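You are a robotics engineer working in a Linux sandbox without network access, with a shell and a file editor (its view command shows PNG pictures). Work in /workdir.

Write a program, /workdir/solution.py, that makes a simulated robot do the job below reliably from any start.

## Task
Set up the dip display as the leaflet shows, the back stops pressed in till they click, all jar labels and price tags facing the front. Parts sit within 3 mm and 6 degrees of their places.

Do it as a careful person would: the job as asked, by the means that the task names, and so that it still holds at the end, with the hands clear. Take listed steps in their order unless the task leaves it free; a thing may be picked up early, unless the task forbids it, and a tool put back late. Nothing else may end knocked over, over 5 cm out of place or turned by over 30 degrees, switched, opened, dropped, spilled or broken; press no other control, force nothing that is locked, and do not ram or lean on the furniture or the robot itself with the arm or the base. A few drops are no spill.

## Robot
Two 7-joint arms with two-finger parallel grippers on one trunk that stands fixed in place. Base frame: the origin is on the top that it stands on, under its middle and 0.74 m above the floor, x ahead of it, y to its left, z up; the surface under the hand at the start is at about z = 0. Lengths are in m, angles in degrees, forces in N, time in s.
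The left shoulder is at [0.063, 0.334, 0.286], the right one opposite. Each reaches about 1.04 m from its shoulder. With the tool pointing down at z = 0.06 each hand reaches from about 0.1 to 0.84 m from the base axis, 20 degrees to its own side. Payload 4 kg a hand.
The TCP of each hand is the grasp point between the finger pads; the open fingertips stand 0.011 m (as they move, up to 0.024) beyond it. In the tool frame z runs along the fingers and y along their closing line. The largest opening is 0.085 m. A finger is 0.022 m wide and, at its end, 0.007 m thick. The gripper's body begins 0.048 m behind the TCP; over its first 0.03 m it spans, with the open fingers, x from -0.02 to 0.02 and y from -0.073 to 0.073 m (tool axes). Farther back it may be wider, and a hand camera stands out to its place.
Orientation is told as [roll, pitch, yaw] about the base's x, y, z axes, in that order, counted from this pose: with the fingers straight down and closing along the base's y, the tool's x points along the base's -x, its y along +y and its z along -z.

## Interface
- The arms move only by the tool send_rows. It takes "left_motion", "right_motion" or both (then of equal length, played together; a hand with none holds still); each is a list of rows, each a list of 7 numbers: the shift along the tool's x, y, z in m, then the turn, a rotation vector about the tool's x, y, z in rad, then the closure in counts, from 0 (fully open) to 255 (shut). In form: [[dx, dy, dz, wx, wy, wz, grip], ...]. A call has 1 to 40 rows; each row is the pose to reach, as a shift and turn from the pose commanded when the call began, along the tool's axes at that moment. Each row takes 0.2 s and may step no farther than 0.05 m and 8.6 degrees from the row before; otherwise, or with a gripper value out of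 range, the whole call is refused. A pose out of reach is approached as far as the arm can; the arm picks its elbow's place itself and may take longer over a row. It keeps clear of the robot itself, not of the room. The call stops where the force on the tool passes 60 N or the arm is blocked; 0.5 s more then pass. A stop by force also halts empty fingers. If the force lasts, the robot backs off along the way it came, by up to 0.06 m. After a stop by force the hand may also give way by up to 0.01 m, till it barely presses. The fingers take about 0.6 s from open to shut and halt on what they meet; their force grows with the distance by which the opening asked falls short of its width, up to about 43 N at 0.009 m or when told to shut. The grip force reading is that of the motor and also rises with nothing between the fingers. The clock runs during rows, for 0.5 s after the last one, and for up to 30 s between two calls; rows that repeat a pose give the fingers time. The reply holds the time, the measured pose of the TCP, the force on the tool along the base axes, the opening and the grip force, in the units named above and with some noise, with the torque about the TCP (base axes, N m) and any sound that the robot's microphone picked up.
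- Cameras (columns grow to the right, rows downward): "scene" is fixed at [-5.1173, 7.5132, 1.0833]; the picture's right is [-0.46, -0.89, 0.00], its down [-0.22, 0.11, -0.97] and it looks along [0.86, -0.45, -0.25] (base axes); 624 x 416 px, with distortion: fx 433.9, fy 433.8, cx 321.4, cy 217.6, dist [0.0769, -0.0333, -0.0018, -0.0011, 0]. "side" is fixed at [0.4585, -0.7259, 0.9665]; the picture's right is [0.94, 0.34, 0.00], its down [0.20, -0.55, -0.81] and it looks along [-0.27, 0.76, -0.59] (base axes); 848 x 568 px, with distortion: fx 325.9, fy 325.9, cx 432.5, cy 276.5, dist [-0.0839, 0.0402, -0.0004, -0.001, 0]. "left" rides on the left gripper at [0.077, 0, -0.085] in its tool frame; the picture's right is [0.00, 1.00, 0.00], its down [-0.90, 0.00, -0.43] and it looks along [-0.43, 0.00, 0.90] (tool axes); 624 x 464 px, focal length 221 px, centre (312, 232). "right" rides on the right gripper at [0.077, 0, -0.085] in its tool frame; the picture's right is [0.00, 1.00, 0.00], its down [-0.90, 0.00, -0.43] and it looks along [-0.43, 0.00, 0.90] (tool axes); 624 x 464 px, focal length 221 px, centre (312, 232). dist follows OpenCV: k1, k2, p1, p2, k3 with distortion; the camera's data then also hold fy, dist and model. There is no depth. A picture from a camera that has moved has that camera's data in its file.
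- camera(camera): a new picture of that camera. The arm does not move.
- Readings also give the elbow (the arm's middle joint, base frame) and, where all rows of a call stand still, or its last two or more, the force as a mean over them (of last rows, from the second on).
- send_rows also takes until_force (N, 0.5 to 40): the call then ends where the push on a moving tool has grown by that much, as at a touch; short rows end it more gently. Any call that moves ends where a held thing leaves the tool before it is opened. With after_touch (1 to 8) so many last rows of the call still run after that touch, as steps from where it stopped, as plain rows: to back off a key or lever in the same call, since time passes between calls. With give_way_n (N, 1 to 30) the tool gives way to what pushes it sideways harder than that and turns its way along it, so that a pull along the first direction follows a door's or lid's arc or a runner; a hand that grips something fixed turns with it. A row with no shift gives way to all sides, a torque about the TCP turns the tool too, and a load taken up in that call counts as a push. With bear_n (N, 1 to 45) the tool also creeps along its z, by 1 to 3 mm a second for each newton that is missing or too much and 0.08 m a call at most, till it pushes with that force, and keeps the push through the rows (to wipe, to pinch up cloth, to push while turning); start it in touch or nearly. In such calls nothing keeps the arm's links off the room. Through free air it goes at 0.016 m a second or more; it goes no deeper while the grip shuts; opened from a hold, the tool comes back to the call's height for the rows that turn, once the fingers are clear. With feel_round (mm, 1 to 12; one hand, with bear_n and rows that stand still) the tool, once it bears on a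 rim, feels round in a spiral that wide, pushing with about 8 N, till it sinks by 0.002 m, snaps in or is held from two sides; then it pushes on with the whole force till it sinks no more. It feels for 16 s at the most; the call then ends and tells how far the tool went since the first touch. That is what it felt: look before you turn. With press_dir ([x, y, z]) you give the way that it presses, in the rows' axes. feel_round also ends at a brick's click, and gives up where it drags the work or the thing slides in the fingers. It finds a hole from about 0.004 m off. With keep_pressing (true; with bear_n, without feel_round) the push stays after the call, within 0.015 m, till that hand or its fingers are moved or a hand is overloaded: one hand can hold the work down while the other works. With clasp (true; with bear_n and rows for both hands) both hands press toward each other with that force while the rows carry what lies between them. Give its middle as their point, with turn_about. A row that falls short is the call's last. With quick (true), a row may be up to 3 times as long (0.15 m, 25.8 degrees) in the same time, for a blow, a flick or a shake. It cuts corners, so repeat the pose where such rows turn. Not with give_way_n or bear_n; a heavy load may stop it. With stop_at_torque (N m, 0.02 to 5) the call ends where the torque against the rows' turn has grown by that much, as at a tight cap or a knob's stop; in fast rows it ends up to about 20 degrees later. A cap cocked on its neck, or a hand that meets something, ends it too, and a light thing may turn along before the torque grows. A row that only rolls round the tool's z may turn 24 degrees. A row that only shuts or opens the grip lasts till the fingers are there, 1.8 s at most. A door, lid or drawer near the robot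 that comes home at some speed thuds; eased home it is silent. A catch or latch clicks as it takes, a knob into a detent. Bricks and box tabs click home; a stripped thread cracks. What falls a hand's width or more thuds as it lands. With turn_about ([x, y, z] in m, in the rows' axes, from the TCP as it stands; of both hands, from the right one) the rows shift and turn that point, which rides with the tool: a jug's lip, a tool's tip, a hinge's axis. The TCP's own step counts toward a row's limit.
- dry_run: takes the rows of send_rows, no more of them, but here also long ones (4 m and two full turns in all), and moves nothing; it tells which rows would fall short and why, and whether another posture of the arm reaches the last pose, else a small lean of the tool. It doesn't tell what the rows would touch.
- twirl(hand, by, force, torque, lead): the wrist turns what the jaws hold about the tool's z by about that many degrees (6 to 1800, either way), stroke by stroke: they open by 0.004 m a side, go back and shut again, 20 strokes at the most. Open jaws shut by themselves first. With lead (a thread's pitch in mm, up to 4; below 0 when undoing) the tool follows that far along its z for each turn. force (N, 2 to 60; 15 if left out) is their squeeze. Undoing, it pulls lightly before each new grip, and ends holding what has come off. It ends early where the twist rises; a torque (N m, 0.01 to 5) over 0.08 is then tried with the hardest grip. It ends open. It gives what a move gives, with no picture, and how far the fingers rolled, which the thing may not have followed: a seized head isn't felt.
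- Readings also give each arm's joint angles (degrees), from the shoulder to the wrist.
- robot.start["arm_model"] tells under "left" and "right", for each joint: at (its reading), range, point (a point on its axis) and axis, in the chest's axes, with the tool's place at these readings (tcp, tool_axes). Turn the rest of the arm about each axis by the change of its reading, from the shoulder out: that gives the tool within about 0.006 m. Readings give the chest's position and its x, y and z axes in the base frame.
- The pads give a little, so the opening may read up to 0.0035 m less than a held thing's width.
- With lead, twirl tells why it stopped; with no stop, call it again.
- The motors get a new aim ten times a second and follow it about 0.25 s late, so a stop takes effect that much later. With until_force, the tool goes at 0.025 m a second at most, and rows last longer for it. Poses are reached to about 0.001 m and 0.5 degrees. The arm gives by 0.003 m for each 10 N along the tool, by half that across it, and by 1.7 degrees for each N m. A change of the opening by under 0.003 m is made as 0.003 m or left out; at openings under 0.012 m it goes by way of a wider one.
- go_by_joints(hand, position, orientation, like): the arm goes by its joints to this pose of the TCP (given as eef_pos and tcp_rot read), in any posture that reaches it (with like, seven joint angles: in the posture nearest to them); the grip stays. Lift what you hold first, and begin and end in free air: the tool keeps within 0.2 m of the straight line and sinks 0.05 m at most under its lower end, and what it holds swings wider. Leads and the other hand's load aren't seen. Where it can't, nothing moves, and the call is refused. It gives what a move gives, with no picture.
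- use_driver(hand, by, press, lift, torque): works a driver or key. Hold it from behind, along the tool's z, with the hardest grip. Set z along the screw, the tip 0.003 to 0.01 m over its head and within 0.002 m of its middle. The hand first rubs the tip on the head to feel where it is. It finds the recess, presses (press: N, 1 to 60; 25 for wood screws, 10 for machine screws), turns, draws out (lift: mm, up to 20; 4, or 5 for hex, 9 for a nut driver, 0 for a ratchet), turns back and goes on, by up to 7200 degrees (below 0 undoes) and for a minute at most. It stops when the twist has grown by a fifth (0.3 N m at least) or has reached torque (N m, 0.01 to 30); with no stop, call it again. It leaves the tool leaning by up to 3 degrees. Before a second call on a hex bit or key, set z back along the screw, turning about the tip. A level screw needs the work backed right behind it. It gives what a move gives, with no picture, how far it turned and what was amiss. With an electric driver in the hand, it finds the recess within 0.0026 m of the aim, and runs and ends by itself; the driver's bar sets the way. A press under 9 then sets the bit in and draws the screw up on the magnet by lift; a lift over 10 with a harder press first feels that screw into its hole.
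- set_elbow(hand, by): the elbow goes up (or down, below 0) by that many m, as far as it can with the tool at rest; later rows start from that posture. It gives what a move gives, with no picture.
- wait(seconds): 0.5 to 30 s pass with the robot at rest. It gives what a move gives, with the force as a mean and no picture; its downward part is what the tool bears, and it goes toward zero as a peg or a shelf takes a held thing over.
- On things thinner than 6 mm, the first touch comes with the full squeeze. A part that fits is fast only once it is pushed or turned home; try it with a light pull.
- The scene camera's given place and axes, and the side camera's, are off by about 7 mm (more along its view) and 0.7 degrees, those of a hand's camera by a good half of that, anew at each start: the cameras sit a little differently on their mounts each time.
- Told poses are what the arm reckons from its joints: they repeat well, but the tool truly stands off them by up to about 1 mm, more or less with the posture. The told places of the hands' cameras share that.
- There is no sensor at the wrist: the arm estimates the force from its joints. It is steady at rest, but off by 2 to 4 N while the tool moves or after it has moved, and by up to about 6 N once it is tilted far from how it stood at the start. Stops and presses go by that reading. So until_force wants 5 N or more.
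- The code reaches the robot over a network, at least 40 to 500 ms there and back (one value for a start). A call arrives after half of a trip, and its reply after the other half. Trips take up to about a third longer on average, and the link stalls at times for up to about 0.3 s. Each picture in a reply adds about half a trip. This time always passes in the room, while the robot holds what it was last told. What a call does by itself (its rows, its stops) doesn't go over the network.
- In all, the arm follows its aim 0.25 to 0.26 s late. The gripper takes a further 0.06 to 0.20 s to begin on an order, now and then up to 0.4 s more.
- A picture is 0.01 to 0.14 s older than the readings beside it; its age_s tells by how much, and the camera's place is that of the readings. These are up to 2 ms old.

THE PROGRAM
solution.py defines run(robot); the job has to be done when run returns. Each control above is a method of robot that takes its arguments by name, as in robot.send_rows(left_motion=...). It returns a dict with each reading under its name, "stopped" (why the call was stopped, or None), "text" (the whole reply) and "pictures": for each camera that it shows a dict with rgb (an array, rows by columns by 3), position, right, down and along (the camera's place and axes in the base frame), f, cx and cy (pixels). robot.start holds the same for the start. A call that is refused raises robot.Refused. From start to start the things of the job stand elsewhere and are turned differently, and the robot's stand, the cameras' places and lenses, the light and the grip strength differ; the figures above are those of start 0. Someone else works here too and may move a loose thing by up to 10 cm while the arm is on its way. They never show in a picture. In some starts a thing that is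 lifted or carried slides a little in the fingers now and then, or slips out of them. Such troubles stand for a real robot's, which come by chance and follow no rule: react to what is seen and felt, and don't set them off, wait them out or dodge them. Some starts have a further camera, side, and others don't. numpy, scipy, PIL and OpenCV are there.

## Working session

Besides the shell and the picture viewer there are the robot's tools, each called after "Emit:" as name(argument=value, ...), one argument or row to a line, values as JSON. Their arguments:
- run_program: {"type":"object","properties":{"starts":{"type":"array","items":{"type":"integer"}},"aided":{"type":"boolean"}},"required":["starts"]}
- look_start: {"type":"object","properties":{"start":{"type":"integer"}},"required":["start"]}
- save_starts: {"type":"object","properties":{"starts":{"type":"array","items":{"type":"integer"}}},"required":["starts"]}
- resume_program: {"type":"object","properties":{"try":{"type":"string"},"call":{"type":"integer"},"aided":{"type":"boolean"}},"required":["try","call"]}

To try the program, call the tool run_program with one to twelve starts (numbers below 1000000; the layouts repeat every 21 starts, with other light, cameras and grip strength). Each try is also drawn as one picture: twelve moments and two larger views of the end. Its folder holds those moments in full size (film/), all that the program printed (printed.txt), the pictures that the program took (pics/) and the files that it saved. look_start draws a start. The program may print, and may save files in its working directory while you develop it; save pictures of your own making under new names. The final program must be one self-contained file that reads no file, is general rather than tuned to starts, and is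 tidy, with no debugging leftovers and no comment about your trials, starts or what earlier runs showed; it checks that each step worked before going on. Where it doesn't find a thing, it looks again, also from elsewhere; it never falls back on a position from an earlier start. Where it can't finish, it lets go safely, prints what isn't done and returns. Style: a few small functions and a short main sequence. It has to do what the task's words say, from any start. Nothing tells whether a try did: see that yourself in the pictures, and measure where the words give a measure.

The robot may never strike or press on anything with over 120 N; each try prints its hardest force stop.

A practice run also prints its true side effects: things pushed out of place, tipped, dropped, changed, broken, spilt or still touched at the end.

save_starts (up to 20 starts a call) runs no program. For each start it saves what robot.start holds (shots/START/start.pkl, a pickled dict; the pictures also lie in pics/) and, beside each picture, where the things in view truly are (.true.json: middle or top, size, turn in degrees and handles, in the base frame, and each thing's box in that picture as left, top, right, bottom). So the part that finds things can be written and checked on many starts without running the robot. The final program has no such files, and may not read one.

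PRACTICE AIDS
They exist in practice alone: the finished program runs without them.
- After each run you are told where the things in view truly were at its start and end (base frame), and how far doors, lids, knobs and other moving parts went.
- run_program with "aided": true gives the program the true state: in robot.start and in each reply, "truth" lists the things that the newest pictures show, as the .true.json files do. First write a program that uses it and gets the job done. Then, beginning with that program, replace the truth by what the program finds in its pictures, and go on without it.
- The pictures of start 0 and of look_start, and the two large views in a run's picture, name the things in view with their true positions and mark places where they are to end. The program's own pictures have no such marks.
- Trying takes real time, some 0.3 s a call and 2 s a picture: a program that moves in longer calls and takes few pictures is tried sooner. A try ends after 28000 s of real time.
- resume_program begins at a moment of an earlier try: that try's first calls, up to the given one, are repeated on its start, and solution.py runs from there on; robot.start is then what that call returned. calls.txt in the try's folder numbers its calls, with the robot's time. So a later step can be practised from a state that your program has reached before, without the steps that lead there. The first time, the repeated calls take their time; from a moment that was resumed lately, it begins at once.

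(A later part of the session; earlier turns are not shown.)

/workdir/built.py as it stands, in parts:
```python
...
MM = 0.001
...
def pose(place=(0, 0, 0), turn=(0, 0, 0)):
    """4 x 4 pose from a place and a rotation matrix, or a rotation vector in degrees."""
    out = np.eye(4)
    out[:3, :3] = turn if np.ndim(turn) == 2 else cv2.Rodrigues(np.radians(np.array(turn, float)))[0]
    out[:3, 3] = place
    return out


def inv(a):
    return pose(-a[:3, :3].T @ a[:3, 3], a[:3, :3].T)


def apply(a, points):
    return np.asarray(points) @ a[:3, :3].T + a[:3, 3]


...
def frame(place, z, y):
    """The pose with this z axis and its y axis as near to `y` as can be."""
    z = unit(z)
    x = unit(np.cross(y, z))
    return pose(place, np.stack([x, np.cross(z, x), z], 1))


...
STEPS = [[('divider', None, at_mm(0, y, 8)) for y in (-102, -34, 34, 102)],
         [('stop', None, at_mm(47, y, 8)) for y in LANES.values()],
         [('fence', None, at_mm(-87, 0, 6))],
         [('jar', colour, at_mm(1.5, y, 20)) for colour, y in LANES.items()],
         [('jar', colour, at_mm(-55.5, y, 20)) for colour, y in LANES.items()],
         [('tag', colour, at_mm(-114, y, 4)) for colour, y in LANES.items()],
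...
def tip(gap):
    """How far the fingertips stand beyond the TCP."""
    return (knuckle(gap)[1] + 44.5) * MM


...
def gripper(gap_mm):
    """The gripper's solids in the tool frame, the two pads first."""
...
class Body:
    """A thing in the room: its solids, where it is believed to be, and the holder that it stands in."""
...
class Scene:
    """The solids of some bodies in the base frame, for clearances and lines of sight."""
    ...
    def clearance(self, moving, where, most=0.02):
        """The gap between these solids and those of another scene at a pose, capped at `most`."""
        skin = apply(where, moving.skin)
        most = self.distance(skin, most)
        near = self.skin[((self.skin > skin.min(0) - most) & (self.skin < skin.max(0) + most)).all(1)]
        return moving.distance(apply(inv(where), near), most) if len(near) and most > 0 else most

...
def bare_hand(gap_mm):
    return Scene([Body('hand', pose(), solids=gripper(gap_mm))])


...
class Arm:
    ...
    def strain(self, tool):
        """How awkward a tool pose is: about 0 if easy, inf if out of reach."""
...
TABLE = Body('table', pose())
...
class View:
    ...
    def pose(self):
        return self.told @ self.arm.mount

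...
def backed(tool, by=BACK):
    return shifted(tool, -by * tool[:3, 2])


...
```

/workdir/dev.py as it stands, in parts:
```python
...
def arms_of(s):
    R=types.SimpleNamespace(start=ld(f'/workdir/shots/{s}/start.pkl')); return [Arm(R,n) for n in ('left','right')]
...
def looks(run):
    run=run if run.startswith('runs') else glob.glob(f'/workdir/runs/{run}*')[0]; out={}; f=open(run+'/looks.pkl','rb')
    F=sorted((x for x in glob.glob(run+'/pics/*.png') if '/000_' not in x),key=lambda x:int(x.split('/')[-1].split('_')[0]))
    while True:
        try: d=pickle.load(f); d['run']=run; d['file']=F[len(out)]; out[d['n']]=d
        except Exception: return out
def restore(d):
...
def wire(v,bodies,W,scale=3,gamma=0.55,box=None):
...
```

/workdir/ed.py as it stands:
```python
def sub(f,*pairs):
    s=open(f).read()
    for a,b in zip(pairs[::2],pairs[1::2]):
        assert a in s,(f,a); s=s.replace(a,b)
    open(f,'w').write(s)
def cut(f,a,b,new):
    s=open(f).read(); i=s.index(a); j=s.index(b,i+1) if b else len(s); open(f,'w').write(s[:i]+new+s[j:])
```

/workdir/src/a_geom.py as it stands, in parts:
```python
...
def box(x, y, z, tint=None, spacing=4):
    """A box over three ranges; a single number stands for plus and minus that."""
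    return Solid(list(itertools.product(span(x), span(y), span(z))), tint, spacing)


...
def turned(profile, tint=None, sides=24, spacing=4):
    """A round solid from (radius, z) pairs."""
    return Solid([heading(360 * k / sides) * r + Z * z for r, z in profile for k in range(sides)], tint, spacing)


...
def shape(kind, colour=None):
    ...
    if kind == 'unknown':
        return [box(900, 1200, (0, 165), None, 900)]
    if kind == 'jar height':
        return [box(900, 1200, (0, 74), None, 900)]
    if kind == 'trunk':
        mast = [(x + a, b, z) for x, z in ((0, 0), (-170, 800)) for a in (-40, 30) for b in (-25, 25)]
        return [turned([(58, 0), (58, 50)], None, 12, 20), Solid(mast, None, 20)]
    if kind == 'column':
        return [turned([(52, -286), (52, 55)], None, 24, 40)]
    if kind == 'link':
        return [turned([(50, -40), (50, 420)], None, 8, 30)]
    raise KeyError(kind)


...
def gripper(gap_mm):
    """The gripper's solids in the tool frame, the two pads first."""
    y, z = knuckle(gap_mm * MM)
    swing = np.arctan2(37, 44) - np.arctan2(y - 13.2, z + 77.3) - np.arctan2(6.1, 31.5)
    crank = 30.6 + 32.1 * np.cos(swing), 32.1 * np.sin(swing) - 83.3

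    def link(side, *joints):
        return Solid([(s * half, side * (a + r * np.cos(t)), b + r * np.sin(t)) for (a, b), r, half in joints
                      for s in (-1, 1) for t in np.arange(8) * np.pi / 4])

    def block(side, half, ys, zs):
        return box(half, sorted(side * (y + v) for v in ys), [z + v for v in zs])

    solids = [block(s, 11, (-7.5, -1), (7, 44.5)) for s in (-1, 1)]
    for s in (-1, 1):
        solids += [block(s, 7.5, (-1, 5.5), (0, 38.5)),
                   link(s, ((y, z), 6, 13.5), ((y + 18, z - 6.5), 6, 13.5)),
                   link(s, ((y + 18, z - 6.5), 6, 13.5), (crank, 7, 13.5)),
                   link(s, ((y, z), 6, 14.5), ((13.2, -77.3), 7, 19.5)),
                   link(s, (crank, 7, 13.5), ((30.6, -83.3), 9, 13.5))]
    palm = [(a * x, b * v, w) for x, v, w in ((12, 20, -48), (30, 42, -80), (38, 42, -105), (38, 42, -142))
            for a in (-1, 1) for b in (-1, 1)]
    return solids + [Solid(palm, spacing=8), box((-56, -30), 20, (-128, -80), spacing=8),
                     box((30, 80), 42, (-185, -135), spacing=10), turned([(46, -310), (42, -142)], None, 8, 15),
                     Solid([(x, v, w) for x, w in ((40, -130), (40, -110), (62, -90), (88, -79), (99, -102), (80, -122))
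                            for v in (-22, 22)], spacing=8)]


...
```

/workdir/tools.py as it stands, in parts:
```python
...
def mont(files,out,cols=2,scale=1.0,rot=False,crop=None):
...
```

```bash
cd /workdir; cat > t20.py <<'E'
from dev import *
arms=arms_of(5); B=pose([.24,.25,0]); W=[TABLE,Body('base',B),Body('backdrop',B)]+[Body(k,B@p,c) for st in STEPS[:5] for k,c,p in st]
sc=Scene(W); col=Scene([Body('column',pose(arms[0].shoulder))]); goal=B@STEPS[5][0][2]; tag=Body('tag',goal,'red')
res=[]
for lean,px,pz,short,op in itertools.product((22,25,28,31,34),(0,2,4,6,8,10),(28,31,34,37),(0,5,8),(62,)):
    along=apply(pose(turn=Y*lean),-Z); g=frame(np.array([px,0,pz])*MM-along*tip(0.056),along,-Y)
    if g[0,0]<0: g=g@pose(turn=Z*180)
    T=goal@pose(Z*short*MM)@g
    c=min(col.clearance(bare_hand(w),T,0.05) for w in (56,op)); j=min(sc.clearance(bare_hand(w),backed(T,b),0.02) for w,b in ((56,0),(op,0),(op,0.015)))
    P=np.array([[x,0,z] for x in np.arange(-4,4.1,1) for z in np.arange(0.5,42,1)])*MM; q=apply(inv(g),P); area=((np.abs(q[:,0])<0.011)&(q[:,2]<tip(0.056))&(q[:,2]>tip(0.056)-0.0375)).sum()
    res.append((min(c-0.0035,j),lean,px,pz,short,c*1000,j*1000,area,arms[0].strain(T),arms[1].strain(T)))
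for r in sorted(res,key=lambda r:-r[0]):
    if r[0]>0.0015 and r[7]>35: print('m %.1f lean %d tip(%d,%d) short %d col %.1f jars %.1f area %d strainL %.1f R %.1f'%(r[0]*1000,*r[1:]))
E
OMP_NUM_THREADS=1 python t20.py | head -50
```

```text
(no output)
```

```bash
cd /workdir; sed -i 's/if r\[0\]>0.0015 and r\[7\]>35/if r[7]>25/' t20.py; OMP_NUM_THREADS=1 python t20.py | head -24
```

```text
m 0.4 lean 25 tip(0,37) short 8 col 6.1 jars 0.4 area 45 strainL inf R 0.4
m -0.2 lean 22 tip(4,37) short 8 col 4.2 jars -0.2 area 31 strainL inf R 0.3
m -0.4 lean 31 tip(8,28) short 0 col 14.7 jars -0.4 area 39 strainL inf R 0.4
m -0.6 lean 25 tip(0,37) short 5 col 6.1 jars -0.6 area 45 strainL inf R 0.4
m -0.6 lean 25 tip(0,34) short 8 col 6.1 jars -0.6 area 72 strainL inf R 0.4
m -0.7 lean 31 tip(6,28) short 0 col 12.7 jars -0.7 area 64 strainL inf R 0.4
m -0.7 lean 28 tip(6,28) short 0 col 12.4 jars -0.7 area 69 strainL inf R 0.4
m -0.7 lean 31 tip(0,37) short 0 col 7.0 jars -0.7 area 45 strainL inf R 0.4
m -0.7 lean 31 tip(2,37) short 0 col 8.8 jars -0.7 area 34 strainL inf R 0.4
m -0.7 lean 22 tip(4,34) short 8 col 4.2 jars -0.7 area 58 strainL inf R 0.3
m -0.7 lean 22 tip(4,37) short 5 col 4.2 jars -0.7 area 31 strainL inf R 0.3
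m -0.9 lean 31 tip(4,28) short 0 col 10.7 jars -0.9 area 90 strainL inf R 0.4
m -1.0 lean 25 tip(2,37) short 8 col 8.1 jars -1.0 area 37 strainL inf R 0.4
m -1.2 lean 34 tip(0,28) short 5 col 7.3 jars -1.2 area 126 strainL 1.0 R 0.5
m -1.2 lean 34 tip(0,28) short 8 col 7.3 jars -1.2 area 126 strainL 1.0 R 0.5
m -1.2 lean 34 tip(0,31) short 5 col 7.3 jars -1.2 area 99 strainL 1.0 R 0.5
m -1.2 lean 34 tip(0,31) short 8 col 7.3 jars -1.2 area 99 strainL 1.0 R 0.5
m -1.2 lean 34 tip(0,34) short 0 col 7.3 jars -1.2 area 72 strainL 1.0 R 0.5
m -1.2 lean 34 tip(0,34) short 5 col 7.3 jars -1.2 area 72 strainL 1.0 R 0.5
m -1.2 lean 34 tip(0,34) short 8 col 7.3 jars -1.2 area 72 strainL 0.9 R 0.5
m -1.2 lean 34 tip(0,37) short 0 col 7.3 jars -1.2 area 45 strainL 1.0 R 0.5
m -1.2 lean 34 tip(0,37) short 5 col 7.3 jars -1.2 area 45 strainL 0.9 R 0.5
m -1.2 lean 25 tip(0,34) short 5 col 6.1 jars -1.2 area 72 strainL inf R 0.4
m -1.2 lean 25 tip(0,31) short 8 col 6.1 jars -1.2 area 99 strainL inf R 0.4Exception ignored on flushing sys.stdout:
BrokenPipeError: [Errno 32] Broken pipe
```

```bash
cd /workdir; cat > t21.py <<'E'
from dev import *
arms=arms_of(5); B=pose([.24,.25,0]); W=[TABLE,Body('base',B),Body('backdrop',B)]+[Body(k,B@p,c) for st in STEPS[:5] for k,c,p in st]
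sc=Scene(W); col=Scene([Body('column',pose(arms[0].shoulder))]); goal=B@STEPS[5][0][2]
N='pad pad back kn1 kn2 inner crank back kn1 kn2 inner crank palm boxm boxp wrist cam'.split()
for lean,px,pz,short in ((25,0,34,5),(28,0,34,5),(31,0,34,5),(22,4,34,5),(25,0,37,8)):
    along=apply(pose(turn=Y*lean),-Z); g=frame(np.array([px,0,pz])*MM-along*tip(0.056),along,-Y)
    if g[0,0]<0: g=g@pose(turn=Z*180)
    T=goal@pose(Z*short*MM)@g; print(lean,(T[:3,3]*1000).round(),end=': ')
    for n,s in zip(N,gripper(56)):
        h=Scene([Body('h',pose(),solids=[s])]); d=sc.clearance(h,T,0.012); c=col.clearance(h,T,0.012)
        if d<0.012: print(n,'%.1f'%(d*1000),[str(b) for b in W if Scene([b]).clearance(h,T,0.012)<=d+1e-6],end='; ')
        if c<0.012: print(n,'COL %.1f'%(c*1000),end='; ')
    print()
E
OMP_NUM_THREADS=1 python t21.py; ls runs/00[2-7]*/pics | grep -i -E "left|right" | wc -l; ls runs/00[5-7]*/*.png; cat > t22.py <<'E'
from dev import *
ims=[]
for run,n in (('013_start21',-1),('013_start23',-1),('013_start28',-1)):
    L=looks(run); d=L[list(L)[-1]]; v,W,h=restore(d); held=[b for b in W if b.kind in('divider','stop') and not b.seated and not b.holder]
    print(run,d['n'],d['who'],v.pose[:3,3]); ims+=[wire(v,[],W,scale=1.5,gamma=0.8),wire(v,held+[v.blockers[4]],W,scale=1.5,gamma=0.5)]
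mont(ims,'m1.png',2)
E
OMP_NUM_THREADS=1 python t22.py; for r in 21 23 28; do tail -14 runs/013_start$r/log.txt | cut -c1-150 | grep -E "look|#.*send"; done
```

```text
25 [135. 318.  61.]: pad 10.6 ['fence']; pad COL 6.5; pad 10.6 ['fence']; kn1 10.9 ['red jar']; inner 3.1 ['red jar']; kn1 2.3 ['yellow jar']; kn2 -1.2 ['yellow jar']; inner 3.1 ['red jar']; palm 5.7 ['red jar']; boxm COL 6.1; cam 1.7 ['red jar']; 
28 [135. 318.  61.]: pad 10.4 ['fence', 'red jar']; pad COL 6.7; pad 10.4 ['fence', 'red jar']; kn1 9.9 ['red jar']; inner 0.5 ['red jar']; kn1 0.2 ['yellow jar']; kn2 -3.3 ['yellow jar']; inner 0.5 ['red jar']; palm 3.6 ['red jar']; cam -4.7 ['red jar']; 
31 [136. 318.  60.]: pad 9.8 ['fence', 'red jar']; pad COL 7.0; pad 9.8 ['fence', 'red jar']; kn1 8.8 ['red jar']; inner -1.3 ['red jar']; back 11.5 ['yellow jar']; kn1 -1.8 ['yellow jar']; kn2 -5.5 ['yellow jar']; inner -1.3 ['red jar']; palm 1.3 ['red jar']; cam -2.7 ['red jar']; 
22 [138. 318.  62.]: pad 8.5 ['fence']; pad COL 10.0; pad 8.5 ['fence']; back 11.1 ['fence']; kn1 10.8 ['red jar']; inner 2.5 ['red jar']; back 11.1 ['fence']; kn1 0.8 ['yellow jar']; kn2 -1.0 ['yellow jar']; inner 2.5 ['red jar']; palm 7.7 ['red jar']; boxm COL 4.2; cam 8.0 ['red jar']; 
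25 [135. 318.  67.]: pad COL 6.5; back COL 10.1; inner 5.3 ['red jar']; kn1 1.9 ['yellow jar']; kn2 0.9 ['yellow jar']; inner 5.3 ['red jar']; palm 11.7 ['red jar']; boxm COL 6.1; cam 7.7 ['red jar']; 
186
runs/005_start0/div_above.png
runs/005_start0/div_held.png
runs/005_start0/div_pre.png
runs/005_start0/div_show.png
runs/005_start0/div_side0.png
runs/005_start0/div_side1.png
runs/005_start0/div_side2.png
runs/005_start0/div_up.png
runs/005_start0/film.png
runs/005_start0/leaf00.png
runs/005_start0/leaf01.png
runs/005_start0/leaf02.png
runs/005_start0/leaf03.png
runs/005_start0/leaf04.png
runs/005_start0/leaf10.png
runs/005_start0/leaf11.png
runs/005_start0/leaf12.png
runs/005_start0/leaf13.png
runs/005_start0/leaf14.png
runs/006_start0/cal0.png
runs/006_start0/cal1.png
runs/006_start0/cal10.png
runs/006_start0/cal11.png
runs/006_start0/cal2.png
runs/006_start0/cal3.png
runs/006_start0/cal4.png
runs/006_start0/cal5.png
runs/006_start0/cal6.png
runs/006_start0/cal7.png
runs/006_start0/cal8.png
runs/006_start0/cal9.png
runs/006_start0/fence_above.png
runs/006_start0/fence_held.png
runs/006_start0/fence_own0.png
runs/006_start0/fence_pre.png
runs/006_start0/fence_show.png
runs/006_start0/fence_side0.png
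runs/006_start0/fence_up.png
runs/006_start0/film.png
runs/006_start0/stop0.png
runs/006_start0/stop1.png
runs/006_start0/stop2.png
runs/006_start0/stop3.png
runs/006_start0/stop_above.png
runs/006_start0/stop_held.png
runs/006_start0/stop_own0.png
runs/006_start0/stop_own1.png
runs/006_start0/stop_own2.png
runs/006_start0/stop_pre.png
runs/006_start0/stop_show.png
runs/006_start0/stop_side0.png
runs/006_start0/stop_side1.png
runs/006_start0/stop_side2.png
runs/006_start0/stop_up.png
runs/006_start0/tag_above.png
runs/006_start0/tag_held.png
runs/006_start0/tag_own0.png
runs/006_start0/tag_own1.png
runs/006_start0/tag_own2.png
runs/006_start0/tag_pre.png
runs/006_start0/tag_show.png
runs/006_start0/tag_side0.png
runs/006_start0/tag_side1.png
runs/006_start0/tag_side2.png
runs/006_start0/tag_up.png
runs/007_start18/a+y.png
runs/007_start18/a-y.png
runs/007_start18/b.png
runs/007_start18/film.png
013_start21 177 peek [ 0.313  -0.2151  0.1722]
013_start23 243 peek [0.3519 0.0002 0.1687]
013_start28 134 peek [ 0.3211 -0.3388  0.1702]
      #156 t=247 send_rows left 10 [284.7 345.5  54.4] F [1.0, -0.3, 1.1] gap 0.0158  
      #165 t=262 send_rows left 12 [292.7  -2.3 103.8] F [0.0, -1.6, 0.4] gap 0.004  
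  look #166 left (put) divider* true-est [-0.2  0.3 -4.4] yaw -0.1 tilt 0
      #170 t=269 send_rows left 15 [292.6  -2.7  59.5] F [0.6, -1.3, 2.1] gap 0.004 stopped in row 12 (left hand): touch 
   look #177 right (peek) divider true-est [-0.8  0.2 -4.9] yaw 0.3 tilt 0
      #222 t=336 send_rows left 10 [ 215.8 -128.9   56. ] F [-1.4, 1.1, 0.8] gap 0.0218  
      #231 t=351 send_rows left 12 [340.1 199.1 106.8] F [-1.2, 0.1, 2.0] gap 0.0118  
  look #232 left (put) stop* true-est [  0.7  68.9 -48.3] yaw 0.3 tilt 0
      #236 t=358 send_rows left 15 [339.6 199.8  63.5] F [-1.0, 1.4, 5.7] gap 0.0118 stopped in row 12 (left hand): touch 
   look #243 right (peek) stop true-est [ -1.   68.  -49.2] yaw -0.0 tilt 0
      #113 t=224 send_rows left 10 [188.6 122.3  56. ] F [1.7, -0.3, 0.8] gap 0.0159  
      #123 t=244 send_rows left 12 [ 286.8 -133.3  104.7] F [-0.2, -1.3, 1.7] gap 0.0041  
  look #124 left (put) divider* true-est [-0.3 -0.7 -6.3] yaw -0.1 tilt 0
      #128 t=252 send_rows left 15 [ 287.8 -134.3   60.9] F [1.6, -0.9, 1.1] gap 0.0041 stopped in row 12 (left hand): touch 
   look #134 right (peek) divider true-est [ 0.1  0.4 -7.2] yaw -0.1 tilt 0
```

View /workdir/m1.png

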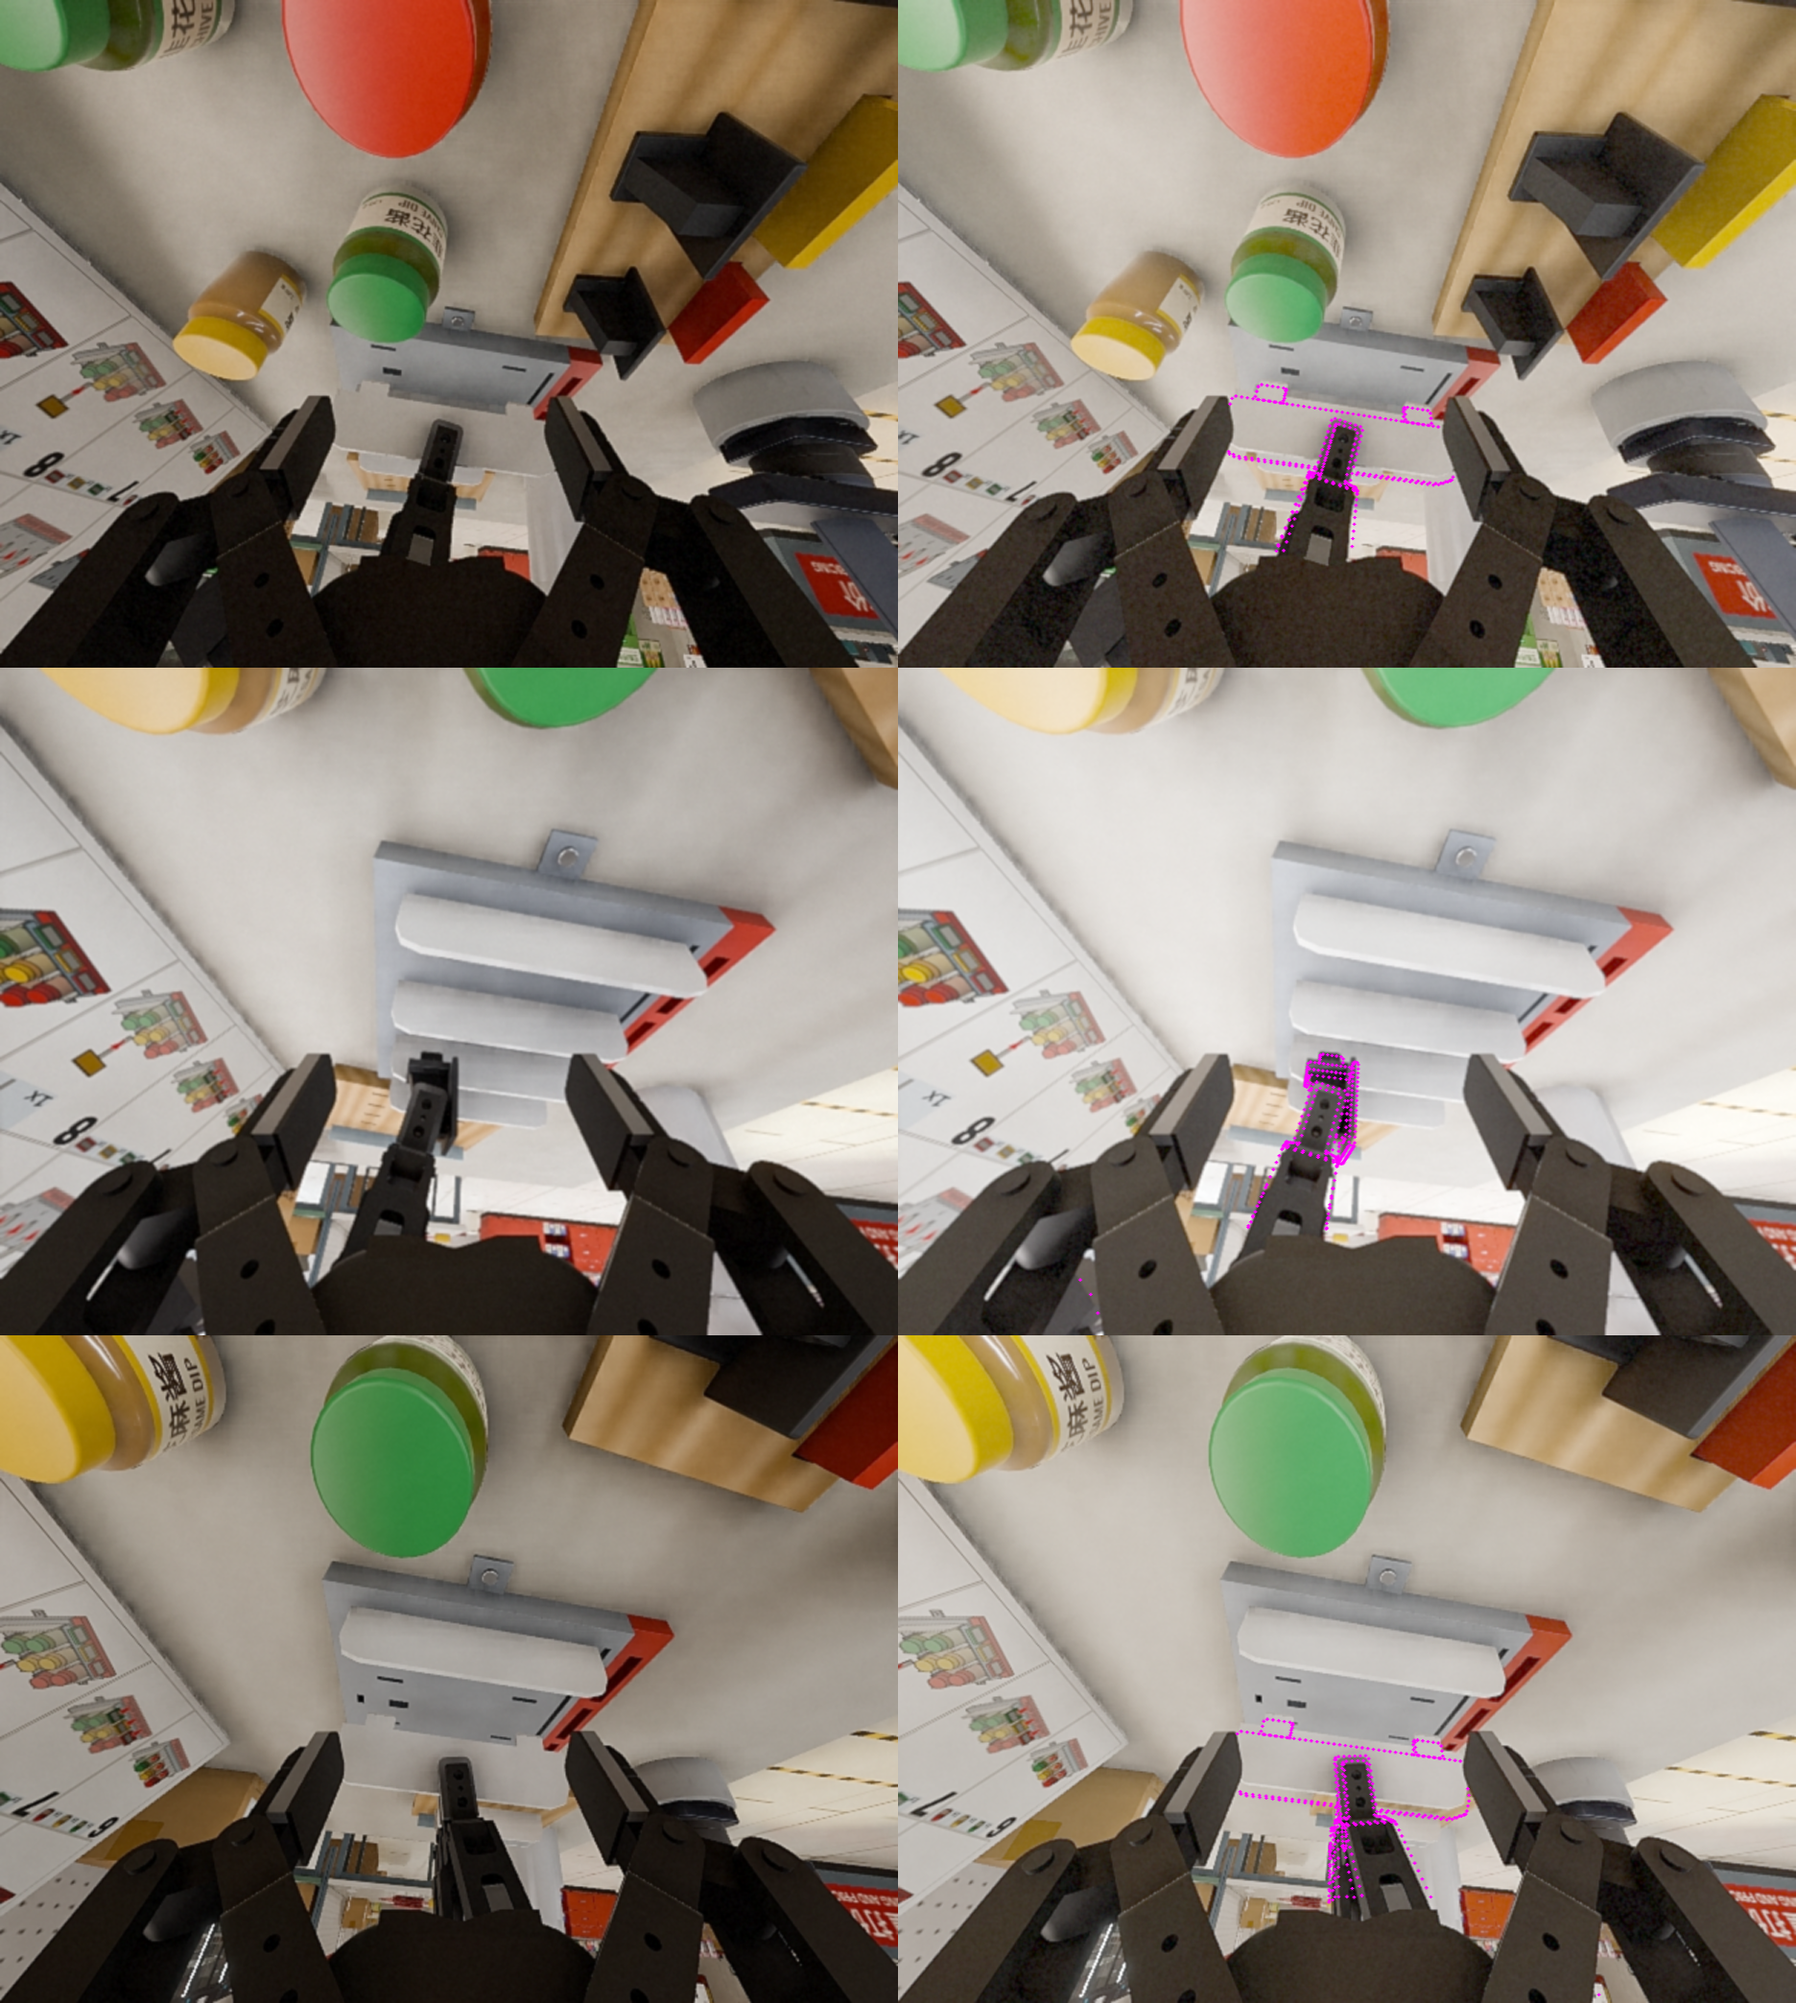

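```bash
cd /workdir; cat > t20.py <<'E'
from dev import *
arms=arms_of(5); B=pose([.24,.25,0]); W=[TABLE,Body('base',B),Body('backdrop',B)]+[Body(k,B@p,c) for st in STEPS[:5] for k,c,p in st]
sc=Scene(W); col=Scene([Body('column',pose(arms[0].shoulder))]); goal=B@STEPS[5][0][2]; tag=Body('tag',goal,'red')
res=[]; mouth=pose(Z*0.011)
for lean,px,pz,short,tp,roll in itertools.product((23,25,27),(-4,-2,0,2),(30,33,36),(6,8),(0,2,4),(0,2,4)):
    along=apply(pose(turn=Y*(lean+tp)),-Z); g=frame(np.array([px,0,pz])*MM-along*tip(0.056),along,-Y)
    if g[0,0]<0: g=g@pose(turn=Z*180)
    T=goal@mouth@pose(turn=-Y*tp-X*roll)@inv(mouth)@pose(Z*short*MM)@g
    c=min(col.clearance(bare_hand(w),T,0.05) for w in (56,61))
    if c<0.004: continue
    j=min(sc.clearance(bare_hand(w),backed(T,b),0.02) for w,b in ((56,0),(61,0)))
    P=np.array([[x,0,z] for x in np.arange(-4,4.1,1) for z in np.arange(0.5,42,1)])*MM; q=apply(inv(g),P); area=((np.abs(q[:,0])<0.011)&(q[:,2]<tip(0.056))&(q[:,2]>tip(0.056)-0.0375)).sum()
    res.append((j*1000,lean,px,pz,short,tp,roll,c*1000,area))
for roll in (0,2,4):
  for amin in (45,70,95):
    for r in [r for r in sorted(res,key=lambda r:-r[0]) if r[-1]>=amin and r[6]==roll][:3]: print('jars %.1f lean %d tip(%d,%d) short %d tipped %d roll %d col %.1f area %d'%r)
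E
OMP_NUM_THREADS=1 python t20.py
```

```text
jars 1.3 lean 25 tip(-2,36) short 8 tipped 0 roll 0 col 4.2 area 62
jars 0.8 lean 25 tip(0,36) short 8 tipped 2 roll 0 col 5.0 area 54
jars 0.7 lean 25 tip(-2,36) short 6 tipped 0 roll 0 col 4.2 area 62
jars 0.4 lean 25 tip(0,33) short 8 tipped 4 roll 0 col 4.1 area 81
jars 0.3 lean 25 tip(-2,33) short 8 tipped 0 roll 0 col 4.2 area 89
jars -0.1 lean 25 tip(-2,33) short 6 tipped 0 roll 0 col 4.2 area 89
jars -0.5 lean 25 tip(-2,30) short 8 tipped 0 roll 0 col 4.2 area 116
jars -0.6 lean 25 tip(0,30) short 8 tipped 4 roll 0 col 4.3 area 108
jars -1.0 lean 23 tip(2,30) short 8 tipped 0 roll 0 col 4.2 area 100
jars 2.2 lean 25 tip(0,36) short 8 tipped 2 roll 2 col 4.7 area 54
jars 1.5 lean 27 tip(0,36) short 8 tipped 4 roll 2 col 5.1 area 54
jars 1.4 lean 25 tip(0,36) short 8 tipped 0 roll 2 col 5.8 area 54
jars 1.1 lean 25 tip(0,33) short 8 tipped 2 roll 2 col 4.8 area 81
jars 0.3 lean 25 tip(2,33) short 8 tipped 4 roll 2 col 5.7 area 71
jars 0.3 lean 25 tip(2,33) short 8 tipped 2 roll 2 col 6.8 area 71
jars -0.0 lean 25 tip(0,30) short 8 tipped 2 roll 2 col 4.9 area 108
jars -0.2 lean 25 tip(0,30) short 8 tipped 0 roll 2 col 5.8 area 108
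jars -0.2 lean 25 tip(2,30) short 8 tipped 4 roll 2 col 5.9 area 98
jars 3.4 lean 25 tip(0,36) short 8 tipped 2 roll 4 col 4.7 area 54
jars 2.6 lean 25 tip(0,36) short 8 tipped 0 roll 4 col 5.8 area 54
jars 2.3 lean 25 tip(0,36) short 6 tipped 2 roll 4 col 4.8 area 54
jars 1.8 lean 25 tip(0,33) short 8 tipped 2 roll 4 col 4.8 area 81
jars 1.6 lean 25 tip(2,33) short 8 tipped 4 roll 4 col 5.8 area 71
jars 1.6 lean 25 tip(0,33) short 8 tipped 0 roll 4 col 5.9 area 81
jars -0.2 lean 25 tip(2,30) short 8 tipped 4 roll 4 col 6.0 area 98
jars -0.2 lean 25 tip(2,30) short 8 tipped 2 roll 4 col 6.9 area 98
jars -0.2 lean 25 tip(0,30) short 8 tipped 0 roll 4 col 5.9 area 108
```

```bash
cd /workdir; python - <<'E'
from ed import *
sub('src/a_geom.py',"box((-56, -30), 20, (-128, -80), spacing=8)","box((-50, -30), 20, (-128, -84), spacing=8)",
"return [turned([(52, -286), (52, 55)], None, 24, 40)]","return [turned([(radius, low), (radius, 55)], None, 36, 60) for radius, low in ((55, -286), (60, -60))]")
E
cat > t20.py <<'E'
from dev import *
arms=arms_of(5); B=pose([.24,.25,0]); W=[TABLE,Body('base',B),Body('backdrop',B)]+[Body(k,B@p,c) for st in STEPS[:5] for k,c,p in st]
sc=Scene(W); col=Scene([Body('column',pose(arms[0].shoulder))]); goal=B@STEPS[5][0][2]; tag=Body('tag',goal,'red')
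res=[]; mouth=pose(Z*0.011)
for lean,px,pz,short in itertools.product((20,21,22,23,24),(-1,0,1,2,3),(28,30,32,34),(5,7)):
    along=apply(pose(turn=Y*(lean)),-Z); g=frame(np.array([px,0,pz])*MM-along*tip(0.056),along,-Y)
    if g[0,0]<0: g=g@pose(turn=Z*180)
    T=goal@pose(Z*short*MM)@g
    c=min(col.clearance(bare_hand(w),T,0.05) for w in (56,61))
    j=min(sc.clearance(bare_hand(w),backed(T,b),0.02) for w,b in ((56,0),(61,0)))
    P=np.array([[x,0,z] for x in np.arange(-4,4.1,1) for z in np.arange(0.5,42,1)])*MM; q=apply(inv(g),P); area=((np.abs(q[:,0])<0.011)&(q[:,2]<tip(0.056))&(q[:,2]>tip(0.056)-0.0375)).sum()
    res.append((min(j,c)*1000,j*1000,lean,px,pz,short,c*1000,area))
for amin in (45,70,90,105):
    for r in [r for r in sorted(res,key=lambda r:-r[0]) if r[-1]>=amin][:4]: print('m %.1f jars %.1f lean %d tip(%d,%d) short %d col %.1f area %d'%r)
E
OMP_NUM_THREADS=1 python t20.py
```

```text
m 2.4 jars 2.5 lean 22 tip(-1,34) short 7 col 2.4 area 76
m 2.1 jars 2.6 lean 21 tip(0,34) short 7 col 2.1 area 72
m 1.8 jars 1.8 lean 21 tip(0,32) short 7 col 2.1 area 90
m 1.8 jars 1.8 lean 21 tip(0,34) short 5 col 2.1 area 72
m 2.4 jars 2.5 lean 22 tip(-1,34) short 7 col 2.4 area 76
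m 2.1 jars 2.6 lean 21 tip(0,34) short 7 col 2.1 area 72
m 1.8 jars 1.8 lean 21 tip(0,32) short 7 col 2.1 area 90
m 1.8 jars 1.8 lean 21 tip(0,34) short 5 col 2.1 area 72
m 1.8 jars 1.8 lean 21 tip(0,32) short 7 col 2.1 area 90
m 1.8 jars 1.8 lean 22 tip(-1,32) short 7 col 2.4 area 94
m 1.1 jars 1.1 lean 21 tip(0,30) short 7 col 2.1 area 108
m 1.1 jars 1.1 lean 21 tip(0,32) short 5 col 2.1 area 90
m 1.1 jars 1.1 lean 21 tip(0,30) short 7 col 2.1 area 108
m 1.1 jars 1.2 lean 21 tip(-1,28) short 7 col 1.1 area 130
m 1.1 jars 1.2 lean 21 tip(-1,30) short 5 col 1.1 area 112
m 1.1 jars 2.1 lean 21 tip(-1,30) short 7 col 1.1 area 112
```

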